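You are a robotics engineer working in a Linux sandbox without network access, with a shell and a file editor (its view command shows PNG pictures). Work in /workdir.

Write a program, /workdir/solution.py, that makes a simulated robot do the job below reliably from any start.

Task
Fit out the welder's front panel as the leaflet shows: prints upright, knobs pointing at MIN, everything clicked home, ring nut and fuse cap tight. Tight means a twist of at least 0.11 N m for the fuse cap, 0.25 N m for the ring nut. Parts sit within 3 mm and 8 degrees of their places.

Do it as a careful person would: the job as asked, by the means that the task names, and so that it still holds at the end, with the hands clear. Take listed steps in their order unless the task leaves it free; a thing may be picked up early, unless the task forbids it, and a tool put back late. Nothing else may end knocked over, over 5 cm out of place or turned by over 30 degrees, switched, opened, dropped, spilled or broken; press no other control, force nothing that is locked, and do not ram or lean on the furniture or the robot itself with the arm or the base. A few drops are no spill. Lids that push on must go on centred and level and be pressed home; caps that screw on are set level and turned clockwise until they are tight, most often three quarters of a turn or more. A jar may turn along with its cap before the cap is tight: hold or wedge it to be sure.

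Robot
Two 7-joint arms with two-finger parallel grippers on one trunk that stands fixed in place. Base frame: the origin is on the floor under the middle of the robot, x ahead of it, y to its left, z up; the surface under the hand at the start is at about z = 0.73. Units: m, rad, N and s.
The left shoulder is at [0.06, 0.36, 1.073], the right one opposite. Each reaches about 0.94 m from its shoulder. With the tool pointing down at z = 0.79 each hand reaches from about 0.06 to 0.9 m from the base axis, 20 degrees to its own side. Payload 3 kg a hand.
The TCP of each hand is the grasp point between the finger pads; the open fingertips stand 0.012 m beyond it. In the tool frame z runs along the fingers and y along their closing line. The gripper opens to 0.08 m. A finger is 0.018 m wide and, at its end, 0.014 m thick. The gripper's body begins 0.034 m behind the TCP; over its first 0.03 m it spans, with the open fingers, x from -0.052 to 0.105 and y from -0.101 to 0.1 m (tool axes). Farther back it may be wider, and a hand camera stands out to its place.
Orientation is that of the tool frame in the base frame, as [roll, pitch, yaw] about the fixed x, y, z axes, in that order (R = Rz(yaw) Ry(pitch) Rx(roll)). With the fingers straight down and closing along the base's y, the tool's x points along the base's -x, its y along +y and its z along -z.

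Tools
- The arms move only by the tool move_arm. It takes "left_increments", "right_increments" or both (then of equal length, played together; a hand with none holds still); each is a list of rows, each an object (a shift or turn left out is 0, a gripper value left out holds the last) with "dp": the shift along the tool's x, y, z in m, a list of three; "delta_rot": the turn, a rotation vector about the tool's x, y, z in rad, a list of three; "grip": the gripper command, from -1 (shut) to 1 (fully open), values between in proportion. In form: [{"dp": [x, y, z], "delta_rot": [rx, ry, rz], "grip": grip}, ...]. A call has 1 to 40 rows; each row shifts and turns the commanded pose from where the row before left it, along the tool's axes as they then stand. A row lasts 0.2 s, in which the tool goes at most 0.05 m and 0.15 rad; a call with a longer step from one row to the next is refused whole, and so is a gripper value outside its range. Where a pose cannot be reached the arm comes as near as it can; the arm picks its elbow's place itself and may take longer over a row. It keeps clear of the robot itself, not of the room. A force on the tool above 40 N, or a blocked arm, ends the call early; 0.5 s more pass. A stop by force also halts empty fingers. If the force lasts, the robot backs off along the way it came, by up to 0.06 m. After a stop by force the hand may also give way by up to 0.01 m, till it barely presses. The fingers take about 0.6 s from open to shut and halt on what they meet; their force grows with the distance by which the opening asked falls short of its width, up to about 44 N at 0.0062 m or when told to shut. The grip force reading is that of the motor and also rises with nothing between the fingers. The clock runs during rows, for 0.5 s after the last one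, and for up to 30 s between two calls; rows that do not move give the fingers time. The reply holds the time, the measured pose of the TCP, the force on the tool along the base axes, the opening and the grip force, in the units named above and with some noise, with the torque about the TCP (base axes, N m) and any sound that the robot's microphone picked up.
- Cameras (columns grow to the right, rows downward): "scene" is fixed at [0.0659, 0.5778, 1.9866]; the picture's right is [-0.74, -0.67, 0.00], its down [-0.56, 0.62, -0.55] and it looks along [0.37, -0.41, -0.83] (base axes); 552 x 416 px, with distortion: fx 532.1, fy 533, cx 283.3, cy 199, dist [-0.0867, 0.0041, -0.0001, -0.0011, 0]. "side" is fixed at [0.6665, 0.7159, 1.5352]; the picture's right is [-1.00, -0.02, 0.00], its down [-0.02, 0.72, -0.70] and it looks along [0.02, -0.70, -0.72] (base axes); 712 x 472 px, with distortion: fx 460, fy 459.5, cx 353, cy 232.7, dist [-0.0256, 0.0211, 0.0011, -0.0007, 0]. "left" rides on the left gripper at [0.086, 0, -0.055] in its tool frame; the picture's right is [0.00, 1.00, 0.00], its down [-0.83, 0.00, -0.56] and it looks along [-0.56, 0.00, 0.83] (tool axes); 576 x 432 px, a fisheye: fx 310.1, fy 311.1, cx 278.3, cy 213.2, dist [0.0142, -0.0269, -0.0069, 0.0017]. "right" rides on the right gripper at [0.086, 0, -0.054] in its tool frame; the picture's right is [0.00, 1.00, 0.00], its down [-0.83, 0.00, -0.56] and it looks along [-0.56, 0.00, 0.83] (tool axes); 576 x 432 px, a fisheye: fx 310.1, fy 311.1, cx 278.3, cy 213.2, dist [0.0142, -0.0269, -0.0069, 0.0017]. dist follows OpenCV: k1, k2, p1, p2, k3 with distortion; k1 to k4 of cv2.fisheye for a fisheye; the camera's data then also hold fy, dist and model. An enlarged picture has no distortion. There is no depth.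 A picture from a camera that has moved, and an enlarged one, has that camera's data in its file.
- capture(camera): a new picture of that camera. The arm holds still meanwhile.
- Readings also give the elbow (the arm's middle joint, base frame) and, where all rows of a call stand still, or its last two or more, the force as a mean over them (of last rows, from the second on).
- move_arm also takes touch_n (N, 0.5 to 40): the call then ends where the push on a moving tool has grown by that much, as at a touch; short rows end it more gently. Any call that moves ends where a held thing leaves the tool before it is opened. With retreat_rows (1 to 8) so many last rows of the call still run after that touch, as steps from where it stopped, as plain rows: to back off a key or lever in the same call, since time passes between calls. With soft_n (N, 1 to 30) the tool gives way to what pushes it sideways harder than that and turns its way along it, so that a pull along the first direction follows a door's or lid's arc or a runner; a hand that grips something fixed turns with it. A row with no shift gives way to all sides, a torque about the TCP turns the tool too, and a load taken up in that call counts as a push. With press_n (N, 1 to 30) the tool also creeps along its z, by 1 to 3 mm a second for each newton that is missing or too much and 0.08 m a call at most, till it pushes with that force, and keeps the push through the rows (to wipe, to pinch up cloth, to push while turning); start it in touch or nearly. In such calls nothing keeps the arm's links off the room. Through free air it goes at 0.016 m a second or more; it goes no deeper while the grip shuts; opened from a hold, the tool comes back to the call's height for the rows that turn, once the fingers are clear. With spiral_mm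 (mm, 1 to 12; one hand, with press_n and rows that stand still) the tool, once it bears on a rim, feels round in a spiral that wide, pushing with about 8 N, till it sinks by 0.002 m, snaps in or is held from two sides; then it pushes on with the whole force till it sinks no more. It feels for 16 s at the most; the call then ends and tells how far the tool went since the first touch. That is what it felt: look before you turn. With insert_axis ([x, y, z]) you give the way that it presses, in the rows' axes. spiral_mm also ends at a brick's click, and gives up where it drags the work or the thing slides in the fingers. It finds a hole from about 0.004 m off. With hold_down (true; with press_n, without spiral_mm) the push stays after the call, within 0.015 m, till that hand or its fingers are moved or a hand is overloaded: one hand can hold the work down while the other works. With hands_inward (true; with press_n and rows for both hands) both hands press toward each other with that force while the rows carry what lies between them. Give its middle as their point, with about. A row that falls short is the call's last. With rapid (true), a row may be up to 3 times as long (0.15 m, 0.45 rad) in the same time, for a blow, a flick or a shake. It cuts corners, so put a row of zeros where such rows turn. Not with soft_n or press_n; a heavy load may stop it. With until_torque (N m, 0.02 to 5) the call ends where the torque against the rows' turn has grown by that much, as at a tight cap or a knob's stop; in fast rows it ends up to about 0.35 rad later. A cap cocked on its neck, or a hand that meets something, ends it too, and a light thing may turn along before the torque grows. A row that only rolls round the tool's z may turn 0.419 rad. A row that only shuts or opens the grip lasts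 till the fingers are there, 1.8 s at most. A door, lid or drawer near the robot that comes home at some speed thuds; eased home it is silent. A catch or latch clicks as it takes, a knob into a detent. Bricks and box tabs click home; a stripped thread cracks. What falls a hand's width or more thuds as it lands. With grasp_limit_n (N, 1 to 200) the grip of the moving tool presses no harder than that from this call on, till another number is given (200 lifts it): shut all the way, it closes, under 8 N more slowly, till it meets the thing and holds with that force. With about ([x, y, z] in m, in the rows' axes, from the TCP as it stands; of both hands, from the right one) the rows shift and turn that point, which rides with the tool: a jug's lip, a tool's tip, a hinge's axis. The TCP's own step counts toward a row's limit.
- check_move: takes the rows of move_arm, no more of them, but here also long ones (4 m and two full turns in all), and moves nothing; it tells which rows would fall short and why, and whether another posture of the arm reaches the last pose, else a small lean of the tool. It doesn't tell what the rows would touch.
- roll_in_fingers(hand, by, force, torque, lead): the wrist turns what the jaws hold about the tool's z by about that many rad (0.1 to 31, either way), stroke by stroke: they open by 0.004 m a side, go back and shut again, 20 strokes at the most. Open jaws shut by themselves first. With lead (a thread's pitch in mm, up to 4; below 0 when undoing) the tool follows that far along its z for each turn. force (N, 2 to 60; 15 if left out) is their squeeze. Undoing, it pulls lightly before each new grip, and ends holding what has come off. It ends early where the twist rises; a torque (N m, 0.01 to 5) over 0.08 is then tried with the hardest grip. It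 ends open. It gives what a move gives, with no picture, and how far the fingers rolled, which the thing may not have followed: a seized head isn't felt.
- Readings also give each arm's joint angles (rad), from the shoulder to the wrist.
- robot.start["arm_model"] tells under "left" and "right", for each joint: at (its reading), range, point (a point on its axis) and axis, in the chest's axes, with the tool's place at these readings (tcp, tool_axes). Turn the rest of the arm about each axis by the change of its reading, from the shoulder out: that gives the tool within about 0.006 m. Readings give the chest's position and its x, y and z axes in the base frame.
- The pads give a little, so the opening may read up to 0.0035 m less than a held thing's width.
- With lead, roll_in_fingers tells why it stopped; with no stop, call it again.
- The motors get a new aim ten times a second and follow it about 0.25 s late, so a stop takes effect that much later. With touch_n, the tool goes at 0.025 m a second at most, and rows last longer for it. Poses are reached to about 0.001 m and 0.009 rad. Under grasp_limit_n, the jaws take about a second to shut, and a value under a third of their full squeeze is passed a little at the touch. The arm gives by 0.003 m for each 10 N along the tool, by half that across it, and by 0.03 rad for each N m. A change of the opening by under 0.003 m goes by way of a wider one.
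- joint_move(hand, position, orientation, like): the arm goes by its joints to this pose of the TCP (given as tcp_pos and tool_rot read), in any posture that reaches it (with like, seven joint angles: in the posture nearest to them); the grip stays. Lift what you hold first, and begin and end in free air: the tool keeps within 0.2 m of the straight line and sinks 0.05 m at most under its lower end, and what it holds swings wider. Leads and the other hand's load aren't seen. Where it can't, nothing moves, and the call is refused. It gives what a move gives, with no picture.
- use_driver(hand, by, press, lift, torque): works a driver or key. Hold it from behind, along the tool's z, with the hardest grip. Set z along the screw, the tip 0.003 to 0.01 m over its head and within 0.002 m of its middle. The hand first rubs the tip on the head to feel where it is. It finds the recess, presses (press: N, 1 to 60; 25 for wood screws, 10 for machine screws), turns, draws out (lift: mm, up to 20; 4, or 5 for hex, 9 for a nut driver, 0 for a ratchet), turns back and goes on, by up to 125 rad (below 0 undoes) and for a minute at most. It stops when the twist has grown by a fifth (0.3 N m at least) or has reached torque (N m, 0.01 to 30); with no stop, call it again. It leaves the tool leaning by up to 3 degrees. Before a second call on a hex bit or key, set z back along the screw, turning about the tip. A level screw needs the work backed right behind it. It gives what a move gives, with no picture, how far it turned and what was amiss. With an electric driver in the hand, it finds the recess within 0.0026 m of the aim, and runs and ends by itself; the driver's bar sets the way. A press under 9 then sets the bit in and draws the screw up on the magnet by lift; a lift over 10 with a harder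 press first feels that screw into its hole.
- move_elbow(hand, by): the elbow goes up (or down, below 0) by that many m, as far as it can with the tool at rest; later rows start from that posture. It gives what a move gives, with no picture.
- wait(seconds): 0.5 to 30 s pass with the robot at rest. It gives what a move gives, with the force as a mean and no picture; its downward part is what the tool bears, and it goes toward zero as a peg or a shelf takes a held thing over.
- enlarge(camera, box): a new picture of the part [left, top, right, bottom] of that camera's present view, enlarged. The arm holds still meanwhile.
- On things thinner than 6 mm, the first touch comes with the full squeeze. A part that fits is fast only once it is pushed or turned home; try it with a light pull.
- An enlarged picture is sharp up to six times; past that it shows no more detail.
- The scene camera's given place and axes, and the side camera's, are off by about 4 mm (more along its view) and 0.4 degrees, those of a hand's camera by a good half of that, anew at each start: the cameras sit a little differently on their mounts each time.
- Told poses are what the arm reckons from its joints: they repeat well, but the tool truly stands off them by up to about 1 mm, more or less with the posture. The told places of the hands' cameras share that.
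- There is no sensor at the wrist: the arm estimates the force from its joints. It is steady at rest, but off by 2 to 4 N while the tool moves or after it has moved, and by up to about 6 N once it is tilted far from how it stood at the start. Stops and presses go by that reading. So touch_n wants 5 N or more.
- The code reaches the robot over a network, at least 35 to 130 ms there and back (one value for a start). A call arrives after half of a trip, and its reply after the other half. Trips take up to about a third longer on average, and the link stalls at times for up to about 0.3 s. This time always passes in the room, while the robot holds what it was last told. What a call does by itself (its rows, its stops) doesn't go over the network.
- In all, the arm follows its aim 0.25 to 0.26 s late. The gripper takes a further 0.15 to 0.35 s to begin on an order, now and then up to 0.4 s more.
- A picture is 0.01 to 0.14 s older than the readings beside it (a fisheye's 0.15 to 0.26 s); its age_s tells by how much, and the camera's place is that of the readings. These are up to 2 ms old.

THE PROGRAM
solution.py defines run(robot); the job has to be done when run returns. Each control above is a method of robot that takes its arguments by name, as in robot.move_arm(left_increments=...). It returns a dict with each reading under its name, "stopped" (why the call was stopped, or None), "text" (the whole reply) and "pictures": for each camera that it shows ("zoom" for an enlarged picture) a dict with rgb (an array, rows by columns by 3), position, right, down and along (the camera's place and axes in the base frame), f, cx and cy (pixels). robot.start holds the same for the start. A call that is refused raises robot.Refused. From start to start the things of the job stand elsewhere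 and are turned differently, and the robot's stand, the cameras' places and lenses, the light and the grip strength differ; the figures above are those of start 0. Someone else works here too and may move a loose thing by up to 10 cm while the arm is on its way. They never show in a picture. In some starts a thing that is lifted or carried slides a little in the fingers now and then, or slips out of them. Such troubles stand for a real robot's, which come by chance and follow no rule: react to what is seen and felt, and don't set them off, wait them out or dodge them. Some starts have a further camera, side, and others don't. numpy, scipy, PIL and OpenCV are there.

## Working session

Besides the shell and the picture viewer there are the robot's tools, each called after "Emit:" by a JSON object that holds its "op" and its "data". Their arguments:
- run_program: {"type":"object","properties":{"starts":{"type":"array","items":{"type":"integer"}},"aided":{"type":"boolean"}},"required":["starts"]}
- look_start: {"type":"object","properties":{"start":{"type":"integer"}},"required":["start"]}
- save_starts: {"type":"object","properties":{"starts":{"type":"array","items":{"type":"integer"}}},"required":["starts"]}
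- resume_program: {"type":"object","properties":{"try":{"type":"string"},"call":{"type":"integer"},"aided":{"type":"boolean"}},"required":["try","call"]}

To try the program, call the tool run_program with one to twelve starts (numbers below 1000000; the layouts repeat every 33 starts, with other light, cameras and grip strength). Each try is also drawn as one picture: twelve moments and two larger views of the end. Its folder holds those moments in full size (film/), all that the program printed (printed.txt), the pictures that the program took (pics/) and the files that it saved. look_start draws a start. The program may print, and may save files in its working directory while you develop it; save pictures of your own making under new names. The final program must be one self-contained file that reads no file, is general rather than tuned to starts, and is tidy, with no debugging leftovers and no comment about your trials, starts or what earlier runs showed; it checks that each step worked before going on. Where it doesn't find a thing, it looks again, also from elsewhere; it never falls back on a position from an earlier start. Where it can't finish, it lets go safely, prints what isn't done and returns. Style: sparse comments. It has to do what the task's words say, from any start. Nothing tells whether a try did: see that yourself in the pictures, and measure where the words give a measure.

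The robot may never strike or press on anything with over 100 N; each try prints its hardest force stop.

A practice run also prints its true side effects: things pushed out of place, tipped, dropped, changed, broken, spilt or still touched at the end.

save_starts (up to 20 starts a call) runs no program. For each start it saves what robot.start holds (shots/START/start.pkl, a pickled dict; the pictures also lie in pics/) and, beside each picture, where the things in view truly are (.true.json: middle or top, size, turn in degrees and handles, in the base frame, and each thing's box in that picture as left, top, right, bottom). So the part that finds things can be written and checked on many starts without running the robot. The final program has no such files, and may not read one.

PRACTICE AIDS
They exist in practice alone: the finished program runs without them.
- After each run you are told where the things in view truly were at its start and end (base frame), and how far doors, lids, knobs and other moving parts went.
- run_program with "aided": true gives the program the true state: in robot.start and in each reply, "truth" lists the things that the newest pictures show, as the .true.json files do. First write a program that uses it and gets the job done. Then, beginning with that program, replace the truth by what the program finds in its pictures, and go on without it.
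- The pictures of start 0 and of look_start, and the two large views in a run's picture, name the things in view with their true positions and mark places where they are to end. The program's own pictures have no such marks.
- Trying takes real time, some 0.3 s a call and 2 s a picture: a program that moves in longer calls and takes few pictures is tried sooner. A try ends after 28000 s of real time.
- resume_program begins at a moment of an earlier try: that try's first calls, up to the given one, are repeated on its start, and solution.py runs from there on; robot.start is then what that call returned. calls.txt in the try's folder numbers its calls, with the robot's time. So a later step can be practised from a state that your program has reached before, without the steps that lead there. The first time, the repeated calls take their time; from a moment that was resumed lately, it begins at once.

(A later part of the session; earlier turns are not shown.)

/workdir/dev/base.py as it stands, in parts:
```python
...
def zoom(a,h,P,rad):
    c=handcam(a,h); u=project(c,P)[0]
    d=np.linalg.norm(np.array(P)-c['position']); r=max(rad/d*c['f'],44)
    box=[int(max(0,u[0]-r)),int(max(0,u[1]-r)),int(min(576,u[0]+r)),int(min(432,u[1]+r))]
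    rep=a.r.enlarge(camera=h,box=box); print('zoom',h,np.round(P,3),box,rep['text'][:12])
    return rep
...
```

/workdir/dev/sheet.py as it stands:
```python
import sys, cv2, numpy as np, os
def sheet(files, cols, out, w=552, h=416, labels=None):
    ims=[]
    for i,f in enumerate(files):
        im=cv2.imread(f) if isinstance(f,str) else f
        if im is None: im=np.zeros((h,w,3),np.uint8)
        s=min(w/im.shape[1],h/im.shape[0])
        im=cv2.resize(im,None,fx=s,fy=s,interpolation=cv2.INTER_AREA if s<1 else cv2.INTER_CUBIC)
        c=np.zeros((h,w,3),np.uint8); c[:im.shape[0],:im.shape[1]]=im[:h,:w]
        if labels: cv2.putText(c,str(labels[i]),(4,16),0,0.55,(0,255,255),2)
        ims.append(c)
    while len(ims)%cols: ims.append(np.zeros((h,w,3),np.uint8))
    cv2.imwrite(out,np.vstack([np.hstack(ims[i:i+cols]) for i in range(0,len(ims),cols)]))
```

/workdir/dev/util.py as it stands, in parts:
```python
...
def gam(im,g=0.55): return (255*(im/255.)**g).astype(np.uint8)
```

Emit:
{"op": "run_program", "data": {"starts": [4,5,6,11,17,19,21,26], "aided": true}}

```text
start 4: the program ran to its end; ended at 28 s after 20 calls; force stops 0; side effects: none; picture: runs/008_start4/film.png
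truly, at the start (base frame, m): insulating bush middle [0.594, -0.234, 0.741], turned -177.0 degrees; torch connector middle [0.555, -0.478, 0.748], turned 153.0 degrees; panel fuse middle [0.679, -0.267, 0.75], turned -96.0 degrees; volt meter middle [0.868, 0.343, 0.742], turned 84.0 degrees; amp meter middle [0.69, 0.457, 0.742], turned -146.0 degrees; gas rocker middle [0.861, 0.114, 0.742], turned 175.0 degrees; power rocker middle [0.848, 0.247, 0.745], turned -116.0 degrees; voltage knob middle [0.621, 0.163, 0.744], turned -178.0 degrees; speed knob middle [0.628, 0.359, 0.763], turned -90.0 degrees; ready lens middle [0.611, -0.286, 0.745], turned 6.0 degrees; overheat lens middle [0.535, -0.313, 0.745], turned 131.0 degrees; minus terminal middle [0.517, 0.055, 0.745], turned 19.0 degrees; plus terminal middle [0.495, 0.246, 0.745], turned 135.0 degrees; ring nut middle [0.814, -0.31, 0.765], turned -96.0 degrees; fuse cap middle [0.669, -0.373, 0.765], turned -96.0 degrees; control parts board middle [0.7, 0.28, 0.742], turned -90.0 degrees
truly, at the end (base frame, m): insulating bush middle [0.594, -0.234, 0.741], turned -177.0 degrees; torch connector middle [0.555, -0.478, 0.748], turned 153.0 degrees; panel fuse middle [0.679, -0.267, 0.75], turned -96.0 degrees; volt meter middle [0.868, 0.343, 0.742], turned 84.0 degrees; amp meter middle [0.69, 0.457, 0.742], turned -146.0 degrees; gas rocker middle [0.861, 0.114, 0.742], turned 175.0 degrees; power rocker middle [0.848, 0.247, 0.745], turned -116.0 degrees; voltage knob middle [0.621, 0.163, 0.744], turned -178.0 degrees; speed knob middle [0.628, 0.359, 0.763], turned -90.0 degrees; ready lens middle [0.611, -0.286, 0.745], turned 6.0 degrees; overheat lens middle [0.535, -0.313, 0.745], turned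 131.0 degrees; minus terminal middle [0.517, 0.055, 0.745], turned 19.0 degrees; plus terminal middle [0.495, 0.246, 0.745], turned 135.0 degrees; ring nut middle [0.814, -0.31, 0.765], turned -96.0 degrees; fuse cap middle [0.669, -0.373, 0.765], turned -96.0 degrees; relay middle [0.622, 0.534, 0.752], turned -90.0 degrees
go left [0.45 0.35 1.  ] err mm [ 1.4 -0.8  0. ] rot [-0.0036  0.002   0.0036] None [0.9, -1.5, 0.8] 2.3
go right [ 0.45 -0.35  1.  ] err mm [-1.   0.1 -0.2] rot [ 0.0036 -0.005  -0.0006] None [0.8, 1.3, -1.2] 3.9
ODD {'name': 'gas rocker', 'centre': [0.861, 0.114, 0.742], 'size': [0.025, 0.032, 0.03], 'yaw': 175.0, 'tilt': 82, 'foot_top_z': [0.728, 0.757]}
go left [0.8455 0.114  0.9531] err mm [-60.1  34.1   6.5] rot [ 0.0045 -0.042   0.0006] None [-1.0, -0.6, -0.6] 7.3
go left [0.8455 0.114  0.9031] err mm [-59.4  32.8  54.9] rot [ 0.0054 -0.04   -0.0017] None [-0.1, -0.9, -0.1] 8.4
zoom left [0.861 0.114 0.742] [201, 196, 289, 284] 6.32 times; 
go left [0.8455 0.114  0.9531] err mm [-59.3  32.8   5.1] rot [ 0.0054 -0.04   -0.0017] None [-0.5, -0.6, -0.5] 9.4
go left [0.8543 0.1312 0.9237] err mm [-68.3  15.6  33.4] rot [0.0412 0.0488 1.1781] None [-0.4, -1.2, 0.3] 10.3
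go left [0.8543 0.1312 0.8737] err mm [-68.   15.5  81.6] rot [0.041  0.0487 1.1502] None [0.1, -0.8, -0.3] 11.2
zoom left [0.861 0.114 0.742] [205, 198, 293, 286] 6.33 times; 
go left [0.8543 0.1312 0.9237] err mm [-66.6  15.8  30.5] rot [0.0359 0.0456 1.1238] None [0.3, -0.9, 0.1] 12.2
go left [0.45 0.35 1.  ] err mm [-0.5  0.1  0. ] rot [ 0.0006 -0.007  -0.0056] None [0.8, -1.4, -0.8] 15.3
ODD {'name': 'voltage knob', 'centre': [0.621, 0.163, 0.744], 'size': [0.029, 0.029, 0.019], 'yaw': -178.0, 'tilt': 101, 'foot_top_z': [0.723, 0.764]}
go left [0.6112 0.163  0.9077] err mm [-0.4  1.6 -1.1] rot [0.0006 0.006  0.0035] None [0.4, -0.2, 0.0] 18.0
go left [0.6112 0.163  0.8577] err mm [-0.1  0.1 -0.2] rot [0.0016 0.002  0.0034] None [-1.1, 0.3, 1.4] 19.0
zoom left [0.621 0.163 0.744] [208, 143, 347, 283] 3.99 times; 
go left [0.6112 0.163  0.9077] err mm [-0.3  0.1  0.4] rot [ 0.0036 -0.001   0.0031] None [0.0, -0.8, -0.3] 20.0
go left [0.621  0.1557 0.9079] err mm [ 0.2 -0.8  0.5] rot [-0.006  -0.0004 -0.0077] None [0.3, -1.6, -0.3] 23.2
go left [0.621  0.1557 0.8579] err mm [ 0.1  0.8 -0.4] rot [ 0.004  -0.0034  0.0054] None [-0.2, -2.9, 1.0] 24.2
zoom left [0.621 0.163 0.744] [207, 145, 347, 284] 3.97 times; 
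go left [0.621  0.1557 0.9079] err mm [-0.   0.1  0. ] rot [-0.004   0.0015 -0.0061] None [-0.4, -2.0, -1.4] 25.2
go left [0.45 0.35 1.  ] err mm [-0.7 -1.4  0.1] rot [-0.0004 -0.      0.0066] None [0.7, -2.5, 0.6] 28.4

start 5: the program ran to its end; ended at 30 s after 20 calls; force stops 0; side effects: none; picture: runs/008_start5/film.png
truly, at the start (base frame, m): insulating bush middle [0.407, -0.554, 0.741], turned -31.0 degrees; torch connector middle [0.85, -0.43, 0.748], turned 129.0 degrees; panel fuse middle [0.573, -0.43, 0.75], turned -89.0 degrees; volt meter middle [0.507, -0.196, 0.744], turned -104.0 degrees; amp meter middle [0.435, 0.158, 0.742], turned -106.0 degrees; gas rocker middle [0.499, 0.029, 0.745], turned 38.0 degrees; power rocker middle [0.868, 0.167, 0.745], turned 137.0 degrees; voltage knob middle [0.574, 0.006, 0.743], turned -166.0 degrees; speed knob middle [0.577, 0.136, 0.763], turned -34.0 degrees; ready lens middle [0.418, -0.266, 0.745], turned -1.0 degrees; overheat lens middle [0.425, -0.499, 0.745], turned -154.0 degrees; minus terminal middle [0.848, 0.109, 0.745], turned 110.0 degrees; plus terminal middle [0.891, 0.23, 0.745], turned 153.0 degrees; ring nut middle [0.696, -0.463, 0.765], turned 167.0 degrees; fuse cap middle [0.574, -0.537, 0.765], turned -89.0 degrees; control parts board middle [0.65, 0.13, 0.742], turned -90.0 degrees
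truly, at the end (base frame, m): insulating bush middle [0.407, -0.554, 0.741], turned -31.0 degrees; torch connector middle [0.85, -0.43, 0.748], turned 129.0 degrees; panel fuse middle [0.573, -0.43, 0.75], turned -89.0 degrees; volt meter middle [0.507, -0.196, 0.744], turned -104.0 degrees; amp meter middle [0.435, 0.158, 0.742], turned -106.0 degrees; gas rocker middle [0.499, 0.029, 0.745], turned 38.0 degrees; power rocker middle [0.868, 0.167, 0.745], turned 137.0 degrees; voltage knob middle [0.574, 0.006, 0.743], turned -166.0 degrees; speed knob middle [0.577, 0.136, 0.763], turned -34.0 degrees; ready lens middle [0.418, -0.266, 0.745], turned -1.0 degrees; overheat lens middle [0.425, -0.499, 0.745], turned -154.0 degrees; minus terminal middle [0.848, 0.109, 0.745], turned 110.0 degrees; plus terminal middle [0.891, 0.23, 0.745], turned 153.0 degrees; ring nut middle [0.696, -0.463, 0.765], turned 167.0 degrees; fuse cap middle [0.574, -0.537, 0.765], turned -89.0 degrees; relay middle [0.572, 0.384, 0.752], turned -90.0 degrees
go left [0.45 0.35 1.  ] err mm [-0.2  0.3 -0.6] rot [-0.0036  0.     -0.0016] None [1.0, 0.0, 0.2] 2.0
go right [ 0.45 -0.35  1.  ] err mm [-0.1  0.2  0.4] rot [ 0.0016 -0.002  -0.0016] None [0.3, 0.4, 0.8] 3.3
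ODD {'name': 'volt meter', 'centre': [0.507, -0.196, 0.744], 'size': [0.049, 0.03, 0.024], 'yaw': -104.0, 'tilt': 81, 'foot_top_z': [0.728, 0.761]}
go right [ 0.4972 -0.196   0.9077] err mm [-0.3  0.7 -0.2] rot [-0.0036  0.001   0.0011] None [0.1, 1.2, 0.6] 4.9
go right [ 0.4972 -0.196   0.8577] err mm [ 0.1 -0.2  0.4] rot [ 0.0006 -0.001   0.0015] None [-0.5, 1.1, 1.1] 5.8
zoom right [ 0.507 -0.196  0.744] [208, 142, 348, 282] 3.98 times; 
go right [ 0.4972 -0.196   0.9077] err mm [-0.2 -1.1 -0.7] rot [-0.0006 -0.003  -0.0003] None [0.2, 0.9, -0.5] 6.9
go right [ 0.507  -0.1887  0.9079] err mm [ 0.8  0.7 -0.3] rot [-0.004   0.0044  0.0042] None [0.0, -0.1, 0.4] 10.1
go right [ 0.507  -0.1887  0.8579] err mm [-0.5 -0.3 -0.2] rot [ 0.005   0.0015 -0.0079] None [0.3, -0.6, 0.8] 11.0
zoom right [ 0.507 -0.196  0.744] [207, 143, 347, 282] 3.98 times; 
go right [ 0.507  -0.1887  0.9079] err mm [0.1 0.5 0.6] rot [-0.002  -0.0015  0.0011] None [0.1, 0.2, 0.6] 12.1
go right [ 0.45 -0.35  1.  ] err mm [ 0.3 -0.3 -0.5] rot [ 0.0016 -0.002  -0.0004] None [-0.4, 0.2, 0.4] 15.4
ODD {'name': 'voltage knob', 'centre': [0.574, 0.006, 0.743], 'size': [0.029, 0.029, 0.019], 'yaw': -166.0, 'tilt': 99, 'foot_top_z': [0.722, 0.764]}
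go left [0.5642 0.006  0.9067] err mm [0.3 1.7 1.2] rot [ 0.0016 -0.001  -0.0018] None [1.0, -0.6, -0.7] 18.9
go left [0.5642 0.006  0.8567] err mm [-1.3 -2.1 -0.5] rot [ 0.0016 -0.001  -0.0018] None [1.7, 1.0, 0.2] 20.6
zoom left [0.574 0.006 0.743] [211, 145, 351, 284] 3.98 times; 
go left [0.5642 0.006  0.9067] err mm [ 0.4  1.4 -0.9] rot [-0.0016  0.004   0.0068] None [0.8, -0.6, -0.4] 21.7
go left [ 0.574  -0.0013  0.9069] err mm [ 0.2 -1.2  0.2] rot [-0.005   0.0006 -0.0074] None [0.5, 0.6, -2.0] 24.8
go left [ 0.574  -0.0013  0.8569] err mm [-0.2  1.   0.4] rot [ 0.002  -0.0004  0.0043] None [-0.7, -0.5, -0.6] 25.8
zoom left [0.574 0.006 0.743] [209, 145, 348, 284] 4.01 times; 
go left [ 0.574  -0.0013  0.9069] err mm [-0.2  0.1 -0.3] rot [0.001  0.0006 0.0046] None [-0.3, 0.4, -2.0] 26.9
go left [0.45 0.35 1.  ] err mm [ 1.3  0.1 -0.1] rot [-0.0016 -0.007  -0.0036] None [1.0, 0.7, -0.1] 30.0

start 6: the program ran to its end; ended at 30 s after 20 calls; force stops 0; side effects: none; picture: runs/008_start6/film.png
truly, at the start (base frame, m): insulating bush middle [0.637, -0.54, 0.741], turned 37.0 degrees; torch connector middle [0.454, -0.285, 0.748], turned -121.0 degrees; panel fuse middle [0.574, -0.339, 0.75], turned -90.0 degrees; volt meter middle [0.523, -0.089, 0.746], turned -125.0 degrees; amp meter middle [0.897, 0.256, 0.742], turned -30.0 degrees; gas rocker middle [0.561, 0.382, 0.745], turned 58.0 degrees; power rocker middle [0.809, 0.234, 0.745], turned 98.0 degrees; voltage knob middle [0.579, 0.098, 0.743], turned 28.0 degrees; speed knob middle [0.59, 0.236, 0.763], turned -22.0 degrees; ready lens middle [0.498, -0.025, 0.745], turned -55.0 degrees; overheat lens middle [0.839, -0.318, 0.745], turned 25.0 degrees; minus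 terminal middle [0.39, 0.2, 0.745], turned -37.0 degrees; plus terminal middle [0.444, 0.131, 0.745], turned 0.0 degrees; ring nut middle [0.712, -0.37, 0.765], turned -90.0 degrees; fuse cap middle [0.574, -0.446, 0.765], turned -90.0 degrees; control parts board middle [0.65, 0.23, 0.742], turned -90.0 degrees
truly, at the end (base frame, m): insulating bush middle [0.637, -0.54, 0.741], turned 37.0 degrees; torch connector middle [0.454, -0.285, 0.748], turned -121.0 degrees; panel fuse middle [0.574, -0.339, 0.75], turned -90.0 degrees; volt meter middle [0.523, -0.089, 0.746], turned -125.0 degrees; amp meter middle [0.897, 0.256, 0.742], turned -30.0 degrees; gas rocker middle [0.561, 0.382, 0.745], turned 58.0 degrees; power rocker middle [0.809, 0.234, 0.745], turned 98.0 degrees; voltage knob middle [0.579, 0.098, 0.743], turned 28.0 degrees; speed knob middle [0.59, 0.236, 0.763], turned -22.0 degrees; ready lens middle [0.498, -0.025, 0.745], turned -55.0 degrees; overheat lens middle [0.839, -0.318, 0.745], turned 25.0 degrees; minus terminal middle [0.39, 0.2, 0.745], turned -37.0 degrees; plus terminal middle [0.444, 0.131, 0.745], turned 0.0 degrees; ring nut middle [0.712, -0.37, 0.765], turned -90.0 degrees; fuse cap middle [0.574, -0.446, 0.765], turned -90.0 degrees; relay middle [0.572, 0.484, 0.752], turned -90.0 degrees
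go left [0.45 0.35 1.  ] err mm [-0.2 -0.5 -0.3] rot [ 0.0006 -0.     -0.0006] None [-1.3, 0.3, -0.1] 2.1
go right [ 0.45 -0.35  1.  ] err mm [-0.4 -0.6  0.3] rot [0.0016 0.     0.0016] None [-1.1, 0.3, -0.2] 3.1
ODD {'name': 'volt meter', 'centre': [0.523, -0.089, 0.746], 'size': [0.049, 0.03, 0.024], 'yaw': -125.0, 'tilt': 12, 'foot_top_z': [0.729, 0.763]}
go left [ 0.5132 -0.089   0.9097] err mm [ 0.4 -0.7  0.1] rot [0.0055 0.004  0.0048] None [-0.1, -1.0, 0.8] 6.0
go left [ 0.5132 -0.089   0.8597] err mm [ 0.4 -0.5 -0.1] rot [-0.0016 -0.005  -0.0044] None [-1.1, -1.1, -1.2] 7.1
zoom left [ 0.523 -0.089  0.746] [209, 141, 349, 281] 3.97 times; 
go left [ 0.5132 -0.089   0.9097] err mm [0.  1.6 0. ] rot [-0.0065  0.004   0.0046] None [-0.3, -0.6, 0.0] 8.2
go left [ 0.523  -0.0963  0.9099] err mm [ 0.3 -0.6 -0.6] rot [ 0.006   0.0015 -0.0071] None [0.3, -0.8, 0.3] 11.3
go left [ 0.523  -0.0963  0.8599] err mm [-0.2 -0.2  0.7] rot [-0.005  -0.0035  0.0034] None [-0.4, -0.3, 0.3] 12.4
zoom left [ 0.523 -0.089  0.746] [208, 142, 347, 281] 4.01 times; 
go left [ 0.523  -0.0963  0.9099] err mm [0.4 0.3 0.2] rot [-0.001   0.0015  0.0019] None [-0.1, -1.0, -0.3] 13.4
go left [0.45 0.35 1.  ] err mm [ 0.7 -1.1  1.2] rot [ 0.0016 -0.007  -0.0036] None [0.3, 0.0, -0.1] 16.5
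ODD {'name': 'voltage knob', 'centre': [0.579, 0.098, 0.743], 'size': [0.029, 0.029, 0.019], 'yaw': 28.0, 'tilt': 154, 'foot_top_z': [0.726, 0.761]}
go left [0.5692 0.098  0.9067] err mm [ 0.   1.4 -1.3] rot [ 0.0016 -0.001   0.0002] None [-0.2, -1.0, -0.2] 19.4
go left [0.5692 0.098  0.8567] err mm [-0.4 -0.6 -0.1] rot [ 0.0055  0.006  -0.0012] None [0.4, 0.2, 0.3] 21.1
zoom left [0.579 0.098 0.743] [208, 145, 347, 284] 4.01 times; 
go left [0.5692 0.098  0.9067] err mm [-0.5  0.   0.3] rot [-0.0065  0.002  -0.0006] None [0.7, -0.2, 0.1] 22.2
go left [0.579  0.0907 0.9069] err mm [ 0.1 -0.   0.4] rot [0.003  0.0006 0.0006] None [-0.2, -0.9, -0.2] 25.3
go left [0.579  0.0907 0.8569] err mm [-0.2  0.2 -0.4] rot [0.004  0.0006 0.0006] None [0.4, -0.5, 0.8] 26.3
zoom left [0.579 0.098 0.743] [208, 144, 348, 284] 3.98 times; 
go left [0.579  0.0907 0.9069] err mm [ 0.1  0.4 -0.5] rot [0.001  0.0004 0.0005] None [-0.5, -1.5, -0.6] 27.3
go left [0.45 0.35 1.  ] err mm [ 0.4  0.5 -1.1] rot [-0.0126 -0.005   0.0036] None [0.5, -1.4, 0.1] 30.4

start 11: the program ran to its end; ended at 15 s after 11 calls; force stops 0; side effects: none; picture: runs/008_start11/film.png
truly, at the start (base frame, m): insulating bush middle [0.472, -0.265, 0.741], turned 129.0 degrees; torch connector middle [0.48, -0.169, 0.748], turned 94.0 degrees; panel fuse middle [0.574, -0.239, 0.75], turned -90.0 degrees; volt meter middle [0.845, 0.367, 0.742], turned -70.0 degrees; amp meter middle [0.39, 0.225, 0.742], turned 178.0 degrees; gas rocker middle [0.444, 0.125, 0.745], turned 151.0 degrees; power rocker middle [0.625, 0.207, 0.745], turned -171.0 degrees; voltage knob middle [0.567, 0.201, 0.743], turned -57.0 degrees; speed knob middle [0.565, 0.423, 0.763], turned -93.0 degrees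; ready lens middle [0.506, -0.022, 0.745], turned 60.0 degrees; overheat lens middle [0.72, -0.405, 0.745], turned -166.0 degrees; minus terminal middle [0.465, 0.259, 0.745], turned 165.0 degrees; plus terminal middle [0.607, 0.511, 0.745], turned -139.0 degrees; ring nut middle [0.711, -0.257, 0.765], turned 31.0 degrees; fuse cap middle [0.574, -0.346, 0.765], turned -90.0 degrees; torch parts board middle [0.65, -0.27, 0.742], turned -90.0 degrees
truly, at the end (base frame, m): insulating bush middle [0.472, -0.265, 0.741], turned 129.0 degrees; torch connector middle [0.48, -0.169, 0.748], turned 94.0 degrees; panel fuse middle [0.574, -0.239, 0.75], turned -90.0 degrees; volt meter middle [0.845, 0.367, 0.742], turned -70.0 degrees; amp meter middle [0.39, 0.225, 0.742], turned 178.0 degrees; gas rocker middle [0.444, 0.125, 0.745], turned 151.0 degrees; power rocker middle [0.625, 0.207, 0.745], turned -171.0 degrees; voltage knob middle [0.567, 0.201, 0.743], turned -57.0 degrees; speed knob middle [0.565, 0.423, 0.763], turned -93.0 degrees; ready lens middle [0.506, -0.022, 0.745], turned 60.0 degrees; overheat lens middle [0.72, -0.405, 0.745], turned -166.0 degrees; minus terminal middle [0.465, 0.259, 0.745], turned 165.0 degrees; plus terminal middle [0.607, 0.511, 0.745], turned -139.0 degrees; ring nut middle [0.711, -0.257, 0.765], turned 31.0 degrees; fuse cap middle [0.574, -0.346, 0.765], turned -90.0 degrees; control parts board middle [0.633, 0.34, 0.742], turned -93.0 degrees
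go left [0.45 0.35 1.  ] err mm [-0.7 -0.4  0.6] rot [0.0016 0.002  0.0004] None [-0.5, 1.6, 1.1] 1.0
go right [ 0.45 -0.35  1.  ] err mm [-0.5 -0.1 -0.3] rot [ 0.0036 -0.005   0.0016] None [1.8, 1.0, -0.4] 3.0
ODD {'name': 'voltage knob', 'centre': [0.567, 0.201, 0.743], 'size': [0.029, 0.029, 0.019], 'yaw': -57.0, 'tilt': 18, 'foot_top_z': [0.728, 0.759]}
go left [0.5572 0.201  0.9067] err mm [-0.3 -0.7  0.1] rot [0.0006 0.     0.0003] None [-2.0, 1.7, 0.2] 4.8
go left [0.5572 0.201  0.8567] err mm [ 0.1 -0.3  0.3] rot [-0.0016 -0.001   0.0006] None [0.0, 1.7, 0.2] 5.8
zoom left [0.567 0.201 0.743] [209, 142, 348, 282] 3.99 times; 
go left [0.5572 0.201  0.9067] err mm [ 0.   0.5 -0.7] rot [-0.0016 -0.001   0.0006] None [0.0, -0.5, -1.6] 6.8
go left [0.567  0.1937 0.9069] err mm [0.4 0.2 0.5] rot [ 0.002   0.0034 -0.0055] None [0.4, -1.0, -1.0] 10.0
go left [0.567  0.1937 0.8569] err mm [-0.2 -0.4 -0.1] rot [-0.001  -0.0034  0.0004] None [0.4, -0.8, -0.6] 11.0
zoom left [0.567 0.201 0.743] [208, 142, 347, 282] 3.99 times; 
go left [0.567  0.1937 0.9069] err mm [-0.2  0.8  0.5] rot [-0.001  -0.0015  0.0029] None [0.0, -0.9, -1.0] 12.0
go left [0.45 0.35 1.  ] err mm [ 0.9 -0.7  0.1] rot [ 0.0006  0.007  -0.0006] None [0.5, -1.3, -0.9] 15.2

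start 17: the program ran to its end; ended at 18 s after 11 calls; force stops 0; side effects: none; picture: runs/008_start17/film.png
truly, at the start (base frame, m): insulating bush middle [0.421, -0.207, 0.741], turned -103.0 degrees; torch connector middle [0.806, -0.289, 0.748], turned -153.0 degrees; panel fuse middle [0.574, -0.289, 0.75], turned -90.0 degrees; volt meter middle [0.551, 0.457, 0.742], turned -14.0 degrees; amp meter middle [0.639, 0.446, 0.742], turned 4.0 degrees; gas rocker middle [0.762, 0.39, 0.745], turned 166.0 degrees; power rocker middle [0.855, 0.287, 0.745], turned 67.0 degrees; voltage knob middle [0.519, 0.199, 0.763], turned -3.0 degrees; speed knob middle [0.527, 0.284, 0.763], turned -94.0 degrees; ready lens middle [0.801, -0.203, 0.745], turned -38.0 degrees; overheat lens middle [0.794, -0.164, 0.738], turned -57.0 degrees; minus terminal middle [0.778, 0.197, 0.745], turned 86.0 degrees; plus terminal middle [0.498, 0.048, 0.745], turned 62.0 degrees; ring nut middle [0.7, -0.327, 0.765], turned 158.0 degrees; fuse cap middle [0.574, -0.396, 0.765], turned -90.0 degrees; control parts board middle [0.594, 0.274, 0.742], turned -93.0 degrees
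truly, at the end (base frame, m): insulating bush middle [0.421, -0.207, 0.741], turned -103.0 degrees; torch connector middle [0.806, -0.289, 0.748], turned -153.0 degrees; panel fuse middle [0.574, -0.289, 0.75], turned -90.0 degrees; volt meter middle [0.551, 0.457, 0.742], turned -14.0 degrees; amp meter middle [0.639, 0.446, 0.742], turned 4.0 degrees; gas rocker middle [0.762, 0.39, 0.745], turned 166.0 degrees; power rocker middle [0.855, 0.287, 0.745], turned 67.0 degrees; voltage knob middle [0.519, 0.199, 0.763], turned -3.0 degrees; speed knob middle [0.527, 0.284, 0.763], turned -94.0 degrees; ready lens middle [0.801, -0.203, 0.745], turned -38.0 degrees; overheat lens middle [0.794, -0.164, 0.738], turned -57.0 degrees; minus terminal middle [0.778, 0.197, 0.745], turned 86.0 degrees; plus terminal middle [0.498, 0.048, 0.745], turned 62.0 degrees; ring nut middle [0.7, -0.327, 0.765], turned 158.0 degrees; fuse cap middle [0.574, -0.396, 0.765], turned -90.0 degrees; control parts board middle [0.594, 0.274, 0.742], turned -93.0 degrees
go left [0.45 0.35 1.  ] err mm [ 0.5 -0.2 -0.7] rot [-0.0016 -0.004   0.0006] None [0.1, -0.6, 0.7] 1.2
go right [ 0.45 -0.35  1.  ] err mm [-0.1 -0.2  0.4] rot [-0.0006 -0.      0.0006] None [-0.1, -0.3, 0.3] 3.7
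ODD {'name': 'overheat lens', 'centre': [0.794, -0.164, 0.738], 'size': [0.017, 0.017, 0.03], 'yaw': -57.0, 'tilt': 80, 'foot_top_z': [0.725, 0.751]}
go right [ 0.7785 -0.164   0.9491] err mm [ 0.  -1.5  0.2] rot [ 0.0006 -0.004  -0.0057] None [-0.7, -0.3, 0.1] 7.3
go right [ 0.7785 -0.164   0.8991] err mm [0.  0.7 0.4] rot [-0.0015  0.001   0.006 ] None [0.1, -1.1, -0.2] 8.5
zoom right [ 0.794 -0.164  0.738] [221, 157, 333, 268] 5.03 times; 
go right [ 0.7785 -0.164   0.9491] err mm [-0.6 -0.4 -0.2] rot [-0.0004 -0.001   0.0037] None [-0.3, -0.3, -1.4] 9.7
go right [ 0.7873 -0.1812  0.9197] err mm [0.5 0.  0.4] rot [ 0.0037  0.0066 -0.0005] None [0.1, 1.2, -0.2] 12.4
go right [ 0.7873 -0.1812  0.8697] err mm [-0.1 -0.4  0. ] rot [-0.0034 -0.0004 -0.0042] None [-1.1, -1.0, -0.1] 13.6
zoom right [ 0.794 -0.164  0.738] [215, 150, 342, 277] 4.41 times; 
go right [ 0.7873 -0.1812  0.9197] err mm [-0.4 -0.1 -0.8] rot [-0.0004 -0.0037 -0.0019] None [0.7, -0.6, -1.5] 14.8
go right [ 0.45 -0.35  1.  ] err mm [ 0.6 -0.3 -0.8] rot [0.0016 0.002  0.0016] None [0.2, -0.9, 0.4] 18.4

start 19: the program ran to its end; ended at 18 s after 11 calls; force stops 0; side effects: none; picture: runs/008_start19/film.png
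truly, at the start (base frame, m): insulating bush middle [0.483, -0.323, 0.741], turned 166.0 degrees; torch connector middle [0.536, -0.437, 0.748], turned 6.0 degrees; volt meter middle [0.887, 0.08, 0.742], turned 159.0 degrees; amp meter middle [0.898, 0.227, 0.742], turned -146.0 degrees; gas rocker middle [0.823, 0.179, 0.745], turned -168.0 degrees; power rocker middle [0.65, 0.288, 0.745], turned -89.0 degrees; voltage knob middle [0.63, -0.006, 0.747], turned 142.0 degrees; speed knob middle [0.61, 0.191, 0.763], turned -87.0 degrees; ready lens middle [0.739, -0.652, 0.745], turned -139.0 degrees; overheat lens middle [0.674, -0.349, 0.745], turned 18.0 degrees; minus terminal middle [0.523, 0.052, 0.745], turned -106.0 degrees; plus terminal middle [0.496, -0.225, 0.745], turned -176.0 degrees; ring nut middle [0.817, -0.501, 0.765], turned -19.0 degrees; fuse cap middle [0.671, -0.572, 0.765], turned -85.0 degrees; torch parts board middle [0.741, -0.49, 0.742], turned -85.0 degrees; control parts board middle [0.686, 0.117, 0.742], turned -87.0 degrees
truly, at the end (base frame, m): insulating bush middle [0.483, -0.323, 0.741], turned 166.0 degrees; torch connector middle [0.536, -0.437, 0.748], turned 6.0 degrees; volt meter middle [0.887, 0.08, 0.742], turned 159.0 degrees; amp meter middle [0.898, 0.227, 0.742], turned -146.0 degrees; gas rocker middle [0.823, 0.179, 0.745], turned -168.0 degrees; power rocker middle [0.65, 0.288, 0.745], turned -89.0 degrees; voltage knob middle [0.63, -0.006, 0.747], turned 142.0 degrees; speed knob middle [0.61, 0.191, 0.763], turned -87.0 degrees; ready lens middle [0.739, -0.652, 0.745], turned -139.0 degrees; overheat lens middle [0.674, -0.349, 0.745], turned 18.0 degrees; minus terminal middle [0.523, 0.052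, 0.745], turned -106.0 degrees; plus terminal middle [0.496, -0.225, 0.745], turned -176.0 degrees; ring nut middle [0.817, -0.501, 0.765], turned -19.0 degrees; fuse cap middle [0.671, -0.572, 0.765], turned -85.0 degrees; relay middle [0.622, 0.384, 0.752], turned -90.0 degrees; terminal plug middle [0.622, 0.461, 0.748], turned -90.0 degrees
go left [0.45 0.35 1.  ] err mm [ 0.6  0.2 -0.2] rot [-0.0016  0.005  -0.0016] None [0.2, -1.0, -0.5] 2.2
go right [ 0.45 -0.35  1.  ] err mm [-0.3  0.5 -0.3] rot [-0.0016  0.002  -0.0004] None [0.1, -0.5, -0.3] 3.2
ODD {'name': 'voltage knob', 'centre': [0.63, -0.006, 0.747], 'size': [0.029, 0.029, 0.019], 'yaw': 142.0, 'tilt': 62, 'foot_top_z': [0.726, 0.769]}
go left [ 0.6202 -0.006   0.9107] err mm [0.9 0.6 2.7] rot [-0.0055 -0.006   0.0004] None [-1.0, 0.1, -1.1] 6.8
go left [ 0.6202 -0.006   0.8607] err mm [-1.  -1.2 -0.7] rot [0.0016 0.001  0.0004] None [0.3, -0.3, 0.1] 8.5
zoom left [ 0.63  -0.006  0.747] [210, 145, 349, 285] 3.99 times; 
go left [ 0.6202 -0.006   0.9107] err mm [-0.1  0.4 -0.4] rot [0.0016 0.001  0.0004] None [-0.6, -0.2, -0.7] 9.7
go left [ 0.63   -0.0133  0.9109] err mm [0.4 0.3 0. ] rot [-0.001  -0.0015 -0.0001] None [-2.5, -0.2, -0.5] 12.9
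go left [ 0.63   -0.0133  0.8609] err mm [-0.1 -0.6  0.6] rot [-0.001  -0.0015  0.0019] None [-2.0, -0.3, 0.4] 13.9
zoom left [ 0.63  -0.006  0.747] [208, 142, 347, 281] 4.01 times; 
go left [ 0.63   -0.0133  0.9109] err mm [-0.3 -0.  -0.5] rot [ 0.001   0.0034 -0.0035] None [-1.0, -1.6, -1.5] 15.0
go left [0.45 0.35 1.  ] err mm [ 0.6  0.3 -0.4] rot [-0.0036 -0.002   0.0016] None [0.1, 0.2, 0.6] 18.4

start 21: the program ran to its end; ended at 28 s after 20 calls; force stops 0; side effects: none; picture: runs/008_start21/film.png
truly, at the start (base frame, m): insulating bush middle [0.891, -0.234, 0.741], turned -66.0 degrees; torch connector middle [0.422, -0.187, 0.748], turned -15.0 degrees; panel fuse middle [0.62, -0.27, 0.75], turned -92.0 degrees; volt meter middle [0.531, -0.037, 0.742], turned 162.0 degrees; amp meter middle [0.446, 0.067, 0.742], turned -123.0 degrees; gas rocker middle [0.459, 0.359, 0.745], turned 92.0 degrees; power rocker middle [0.911, 0.291, 0.745], turned -91.0 degrees; voltage knob middle [0.641, 0.148, 0.743], turned -33.0 degrees; speed knob middle [0.647, 0.452, 0.739], turned -2.0 degrees; ready lens middle [0.859, -0.324, 0.745], turned -104.0 degrees; overheat lens middle [0.469, -0.343, 0.745], turned 19.0 degrees; minus terminal middle [0.83, 0.207, 0.745], turned -39.0 degrees; plus terminal middle [0.496, 0.285, 0.745], turned -179.0 degrees; ring nut middle [0.758, -0.304, 0.765], turned -92.0 degrees; fuse cap middle [0.626, -0.358, 0.765], turned 126.0 degrees; control parts board middle [0.7, 0.28, 0.742], turned -90.0 degrees
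truly, at the end (base frame, m): insulating bush middle [0.891, -0.234, 0.741], turned -66.0 degrees; torch connector middle [0.422, -0.187, 0.748], turned -15.0 degrees; panel fuse middle [0.62, -0.27, 0.75], turned -92.0 degrees; volt meter middle [0.531, -0.037, 0.742], turned 162.0 degrees; amp meter middle [0.446, 0.067, 0.742], turned -123.0 degrees; gas rocker middle [0.459, 0.359, 0.745], turned 92.0 degrees; power rocker middle [0.911, 0.291, 0.745], turned -91.0 degrees; voltage knob middle [0.641, 0.148, 0.743], turned -33.0 degrees; speed knob middle [0.647, 0.452, 0.739], turned -2.0 degrees; ready lens middle [0.859, -0.324, 0.745], turned -104.0 degrees; overheat lens middle [0.469, -0.343, 0.745], turned 19.0 degrees; minus terminal middle [0.83, 0.207, 0.745], turned -39.0 degrees; plus terminal middle [0.496, 0.285, 0.745], turned -179.0 degrees; ring nut middle [0.758, -0.304, 0.765], turned -92.0 degrees; fuse cap middle [0.626, -0.358, 0.765], turned 126.0 degrees; relay middle [0.622, 0.534, 0.752], turned -90.0 degrees
go left [0.45 0.35 1.  ] err mm [ 0.4 -0.2 -0.1] rot [-0.0016 -0.003  -0.0004] None [1.8, 1.6, 0.9] 1.4
go right [ 0.45 -0.35  1.  ] err mm [-0.2 -0.1 -0.7] rot [ 0.0016 -0.003   0.0016] None [3.1, -0.8, 1.5] 3.1
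ODD {'name': 'voltage knob', 'centre': [0.641, 0.148, 0.743], 'size': [0.029, 0.029, 0.019], 'yaw': -33.0, 'tilt': 153, 'foot_top_z': [0.726, 0.761]}
go left [0.6312 0.148  0.9067] err mm [-0.5  0.4  0.4] rot [0.0016 0.004  0.0014] None [2.4, -0.9, 1.4] 5.3
go left [0.6312 0.148  0.8567] err mm [-0.2 -0.4 -0.3] rot [-0.0016 -0.003  -0.0002] None [1.9, 0.7, 0.0] 6.2
zoom left [0.641 0.148 0.743] [209, 143, 349, 283] 3.98 times; 
go left [0.6312 0.148  0.9067] err mm [0.5 0.3 0.5] rot [-0.0016  0.002  -0.0002] None [0.8, 0.0, 1.6] 7.2
go left [0.641  0.1407 0.9069] err mm [-0.2 -0.  -0.7] rot [ 0.002  -0.0015 -0.0051] None [-0.2, 1.4, 0.1] 10.4
go left [0.641  0.1407 0.8569] err mm [-0.  -0.   0.2] rot [ 0.002  -0.0015 -0.0011] None [-0.1, 2.2, -0.8] 11.5
zoom left [0.641 0.148 0.743] [208, 143, 347, 283] 3.99 times; 
go left [0.641  0.1407 0.9069] err mm [-0.8  0.1  0.1] rot [-0.005   0.0015  0.0049] None [0.0, 0.4, -0.9] 12.6
go left [0.45 0.35 1.  ] err mm [ 0.  -0.5  0.3] rot [0.0016 0.003  0.0036] None [0.9, -0.3, 0.9] 15.7
ODD {'name': 'speed knob', 'centre': [0.647, 0.452, 0.739], 'size': [0.029, 0.029, 0.019], 'yaw': -2.0, 'tilt': 180, 'foot_top_z': [0.73, 0.749]}
go left [0.6372 0.452  0.9027] err mm [ 1.2 -0.3  0.9] rot [-0.0016 -0.001  -0.0004] None [0.6, 0.7, 2.2] 17.4
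go left [0.6372 0.452  0.8527] err mm [0.  0.1 0.2] rot [ 0.0006 -0.005   0.0005] None [1.3, -1.9, 1.1] 18.4
zoom left [0.647 0.452 0.739] [208, 142, 347, 281] 4.01 times; 
go left [0.6372 0.452  0.9027] err mm [ 0.3  0.1 -0.4] rot [ 0.0075  0.002  -0.0005] None [2.7, 1.2, 0.8] 19.4
go left [0.647  0.4447 0.9029] err mm [ 0.1  0.2 -0.5] rot [-0.004   0.0015 -0.0071] None [0.7, 1.4, 0.2] 22.5
go left [0.647  0.4447 0.8529] err mm [-0.4 -1.1  0.3] rot [-0.005   0.0015  0.0019] None [2.0, 0.7, 1.6] 23.4
zoom left [0.647 0.452 0.739] [209, 140, 349, 280] 3.97 times; 
go left [0.647  0.4447 0.9029] err mm [-0.5  1.  -0.4] rot [ 0.002  -0.0015  0.0009] None [-0.4, 0.8, 1.1] 24.4
go left [0.45 0.35 1.  ] err mm [ 0.6 -0.9 -1. ] rot [0.0036 0.     0.0066] None [0.8, -0.5, 0.8] 27.6

start 26: the program ran to its end; ended at 16 s after 11 calls; force stops 0; side effects: none; picture: runs/008_start26/film.png
truly, at the start (base frame, m): insulating bush middle [0.79, -0.068, 0.745], turned -90.0 degrees; torch connector middle [0.424, -0.188, 0.748], turned -47.0 degrees; panel fuse middle [0.574, -0.239, 0.75], turned -90.0 degrees; volt meter middle [0.422, 0.37, 0.742], turned -159.0 degrees; amp meter middle [0.622, 0.495, 0.742], turned 104.0 degrees; gas rocker middle [0.877, 0.35, 0.745], turned -135.0 degrees; power rocker middle [0.745, 0.471, 0.745], turned 76.0 degrees; voltage knob middle [0.59, 0.249, 0.763], turned 1.0 degrees; speed knob middle [0.585, 0.331, 0.763], turned 153.0 degrees; ready lens middle [0.826, -0.251, 0.745], turned 178.0 degrees; overheat lens middle [0.485, -0.133, 0.745], turned 111.0 degrees; minus terminal middle [0.488, 0.27, 0.745], turned 134.0 degrees; plus terminal middle [0.431, 0.159, 0.745], turned -68.0 degrees;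 ring nut middle [0.712, -0.27, 0.765], turned -90.0 degrees; fuse cap middle [0.574, -0.346, 0.765], turned -90.0 degrees; control parts board middle [0.661, 0.328, 0.742], turned -89.0 degrees
truly, at the end (base frame, m): insulating bush middle [0.79, -0.068, 0.745], turned -90.0 degrees; torch connector middle [0.424, -0.188, 0.748], turned -47.0 degrees; panel fuse middle [0.574, -0.239, 0.75], turned -90.0 degrees; volt meter middle [0.422, 0.37, 0.742], turned -159.0 degrees; amp meter middle [0.622, 0.495, 0.742], turned 104.0 degrees; gas rocker middle [0.877, 0.35, 0.745], turned -135.0 degrees; power rocker middle [0.745, 0.471, 0.745], turned 76.0 degrees; voltage knob middle [0.59, 0.249, 0.763], turned 1.0 degrees; speed knob middle [0.585, 0.331, 0.763], turned 153.0 degrees; ready lens middle [0.826, -0.251, 0.745], turned 178.0 degrees; overheat lens middle [0.485, -0.133, 0.745], turned 111.0 degrees; minus terminal middle [0.488, 0.27, 0.745], turned 134.0 degrees; plus terminal middle [0.431, 0.159, 0.745], turned -68.0 degrees; ring nut middle [0.712, -0.27, 0.765], turned -90.0 degrees; fuse cap middle [0.574, -0.346, 0.765], turned -90.0 degrees; control parts board middle [0.661, 0.328, 0.742], turned -89.0 degrees
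go left [0.45 0.35 1.  ] err mm [0.1 0.  0. ] rot [ 0.0016 -0.002   0.0006] None [1.4, -0.4, 0.1] 1.2
go right [ 0.45 -0.35  1.  ] err mm [ 0.1 -0.4  0.1] rot [ 0.0036 -0.001   0.0016] None [1.1, -0.6, 1.1] 3.2
ODD {'name': 'insulating bush', 'centre': [0.79, -0.068, 0.745], 'size': [0.039, 0.039, 0.022], 'yaw': -90.0, 'tilt': 19, 'foot_top_z': [0.729, 0.762]}
go left [ 0.7745 -0.068   0.9561] err mm [-49.6  58.3   6.6] rot [-0.0035 -0.043  -0.0008] None [0.3, 0.0, -0.9] 7.1
go left [ 0.7745 -0.068   0.9061] err mm [-49.6  58.7  54.8] rot [-0.0016 -0.04   -0.0001] None [1.1, -0.2, -2.0] 8.0
zoom left [ 0.79  -0.068  0.745] [178, 187, 266, 275] 6.20 times; 
go left [ 0.7745 -0.068   0.9561] err mm [-49.6  58.2   4.9] rot [-0.0035 -0.042   0.0002] None [0.4, -0.4, -2.0] 9.1
go left [ 0.7833 -0.0508  0.9267] err mm [-58.3  40.7  33.5] rot [0.0324 0.0524 1.1717] None [1.3, -0.8, -1.1] 9.9
go left [ 0.7833 -0.0508  0.8767] err mm [-58.2  40.5  81.3] rot [0.0327 0.052  1.1547] None [1.6, -0.9, -0.5] 10.7
zoom left [ 0.79  -0.068  0.745] [181, 190, 269, 278] 6.21 times; 
go left [ 0.7833 -0.0508  0.9267] err mm [-58.1  40.9  31.2] rot [0.0325 0.0508 1.1377] None [1.1, -1.4, -0.8] 11.9
go left [0.45 0.35 1.  ] err mm [-0.2 -0.6 -1.6] rot [-0.0036 -0.002   0.0004] None [1.1, -1.5, -1.5] 16.0
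```

```bash
cd /workdir/dev; python3 -c "
from util import *
ims=[];lab=[]
for s in [4,5,6,11,17,19,21,26]:
    fs=sorted(glob.glob(f'../runs/008_start{s}/pics/*zoom.png'))
    for f in fs: ims.append(gam(cv2.imread(f)[::-1,::-1],0.7)); lab.append(s)
print(len(ims))
sheet(ims,6,'../view/a.png',w=320,h=320,labels=lab)
"
```

```text
24
```

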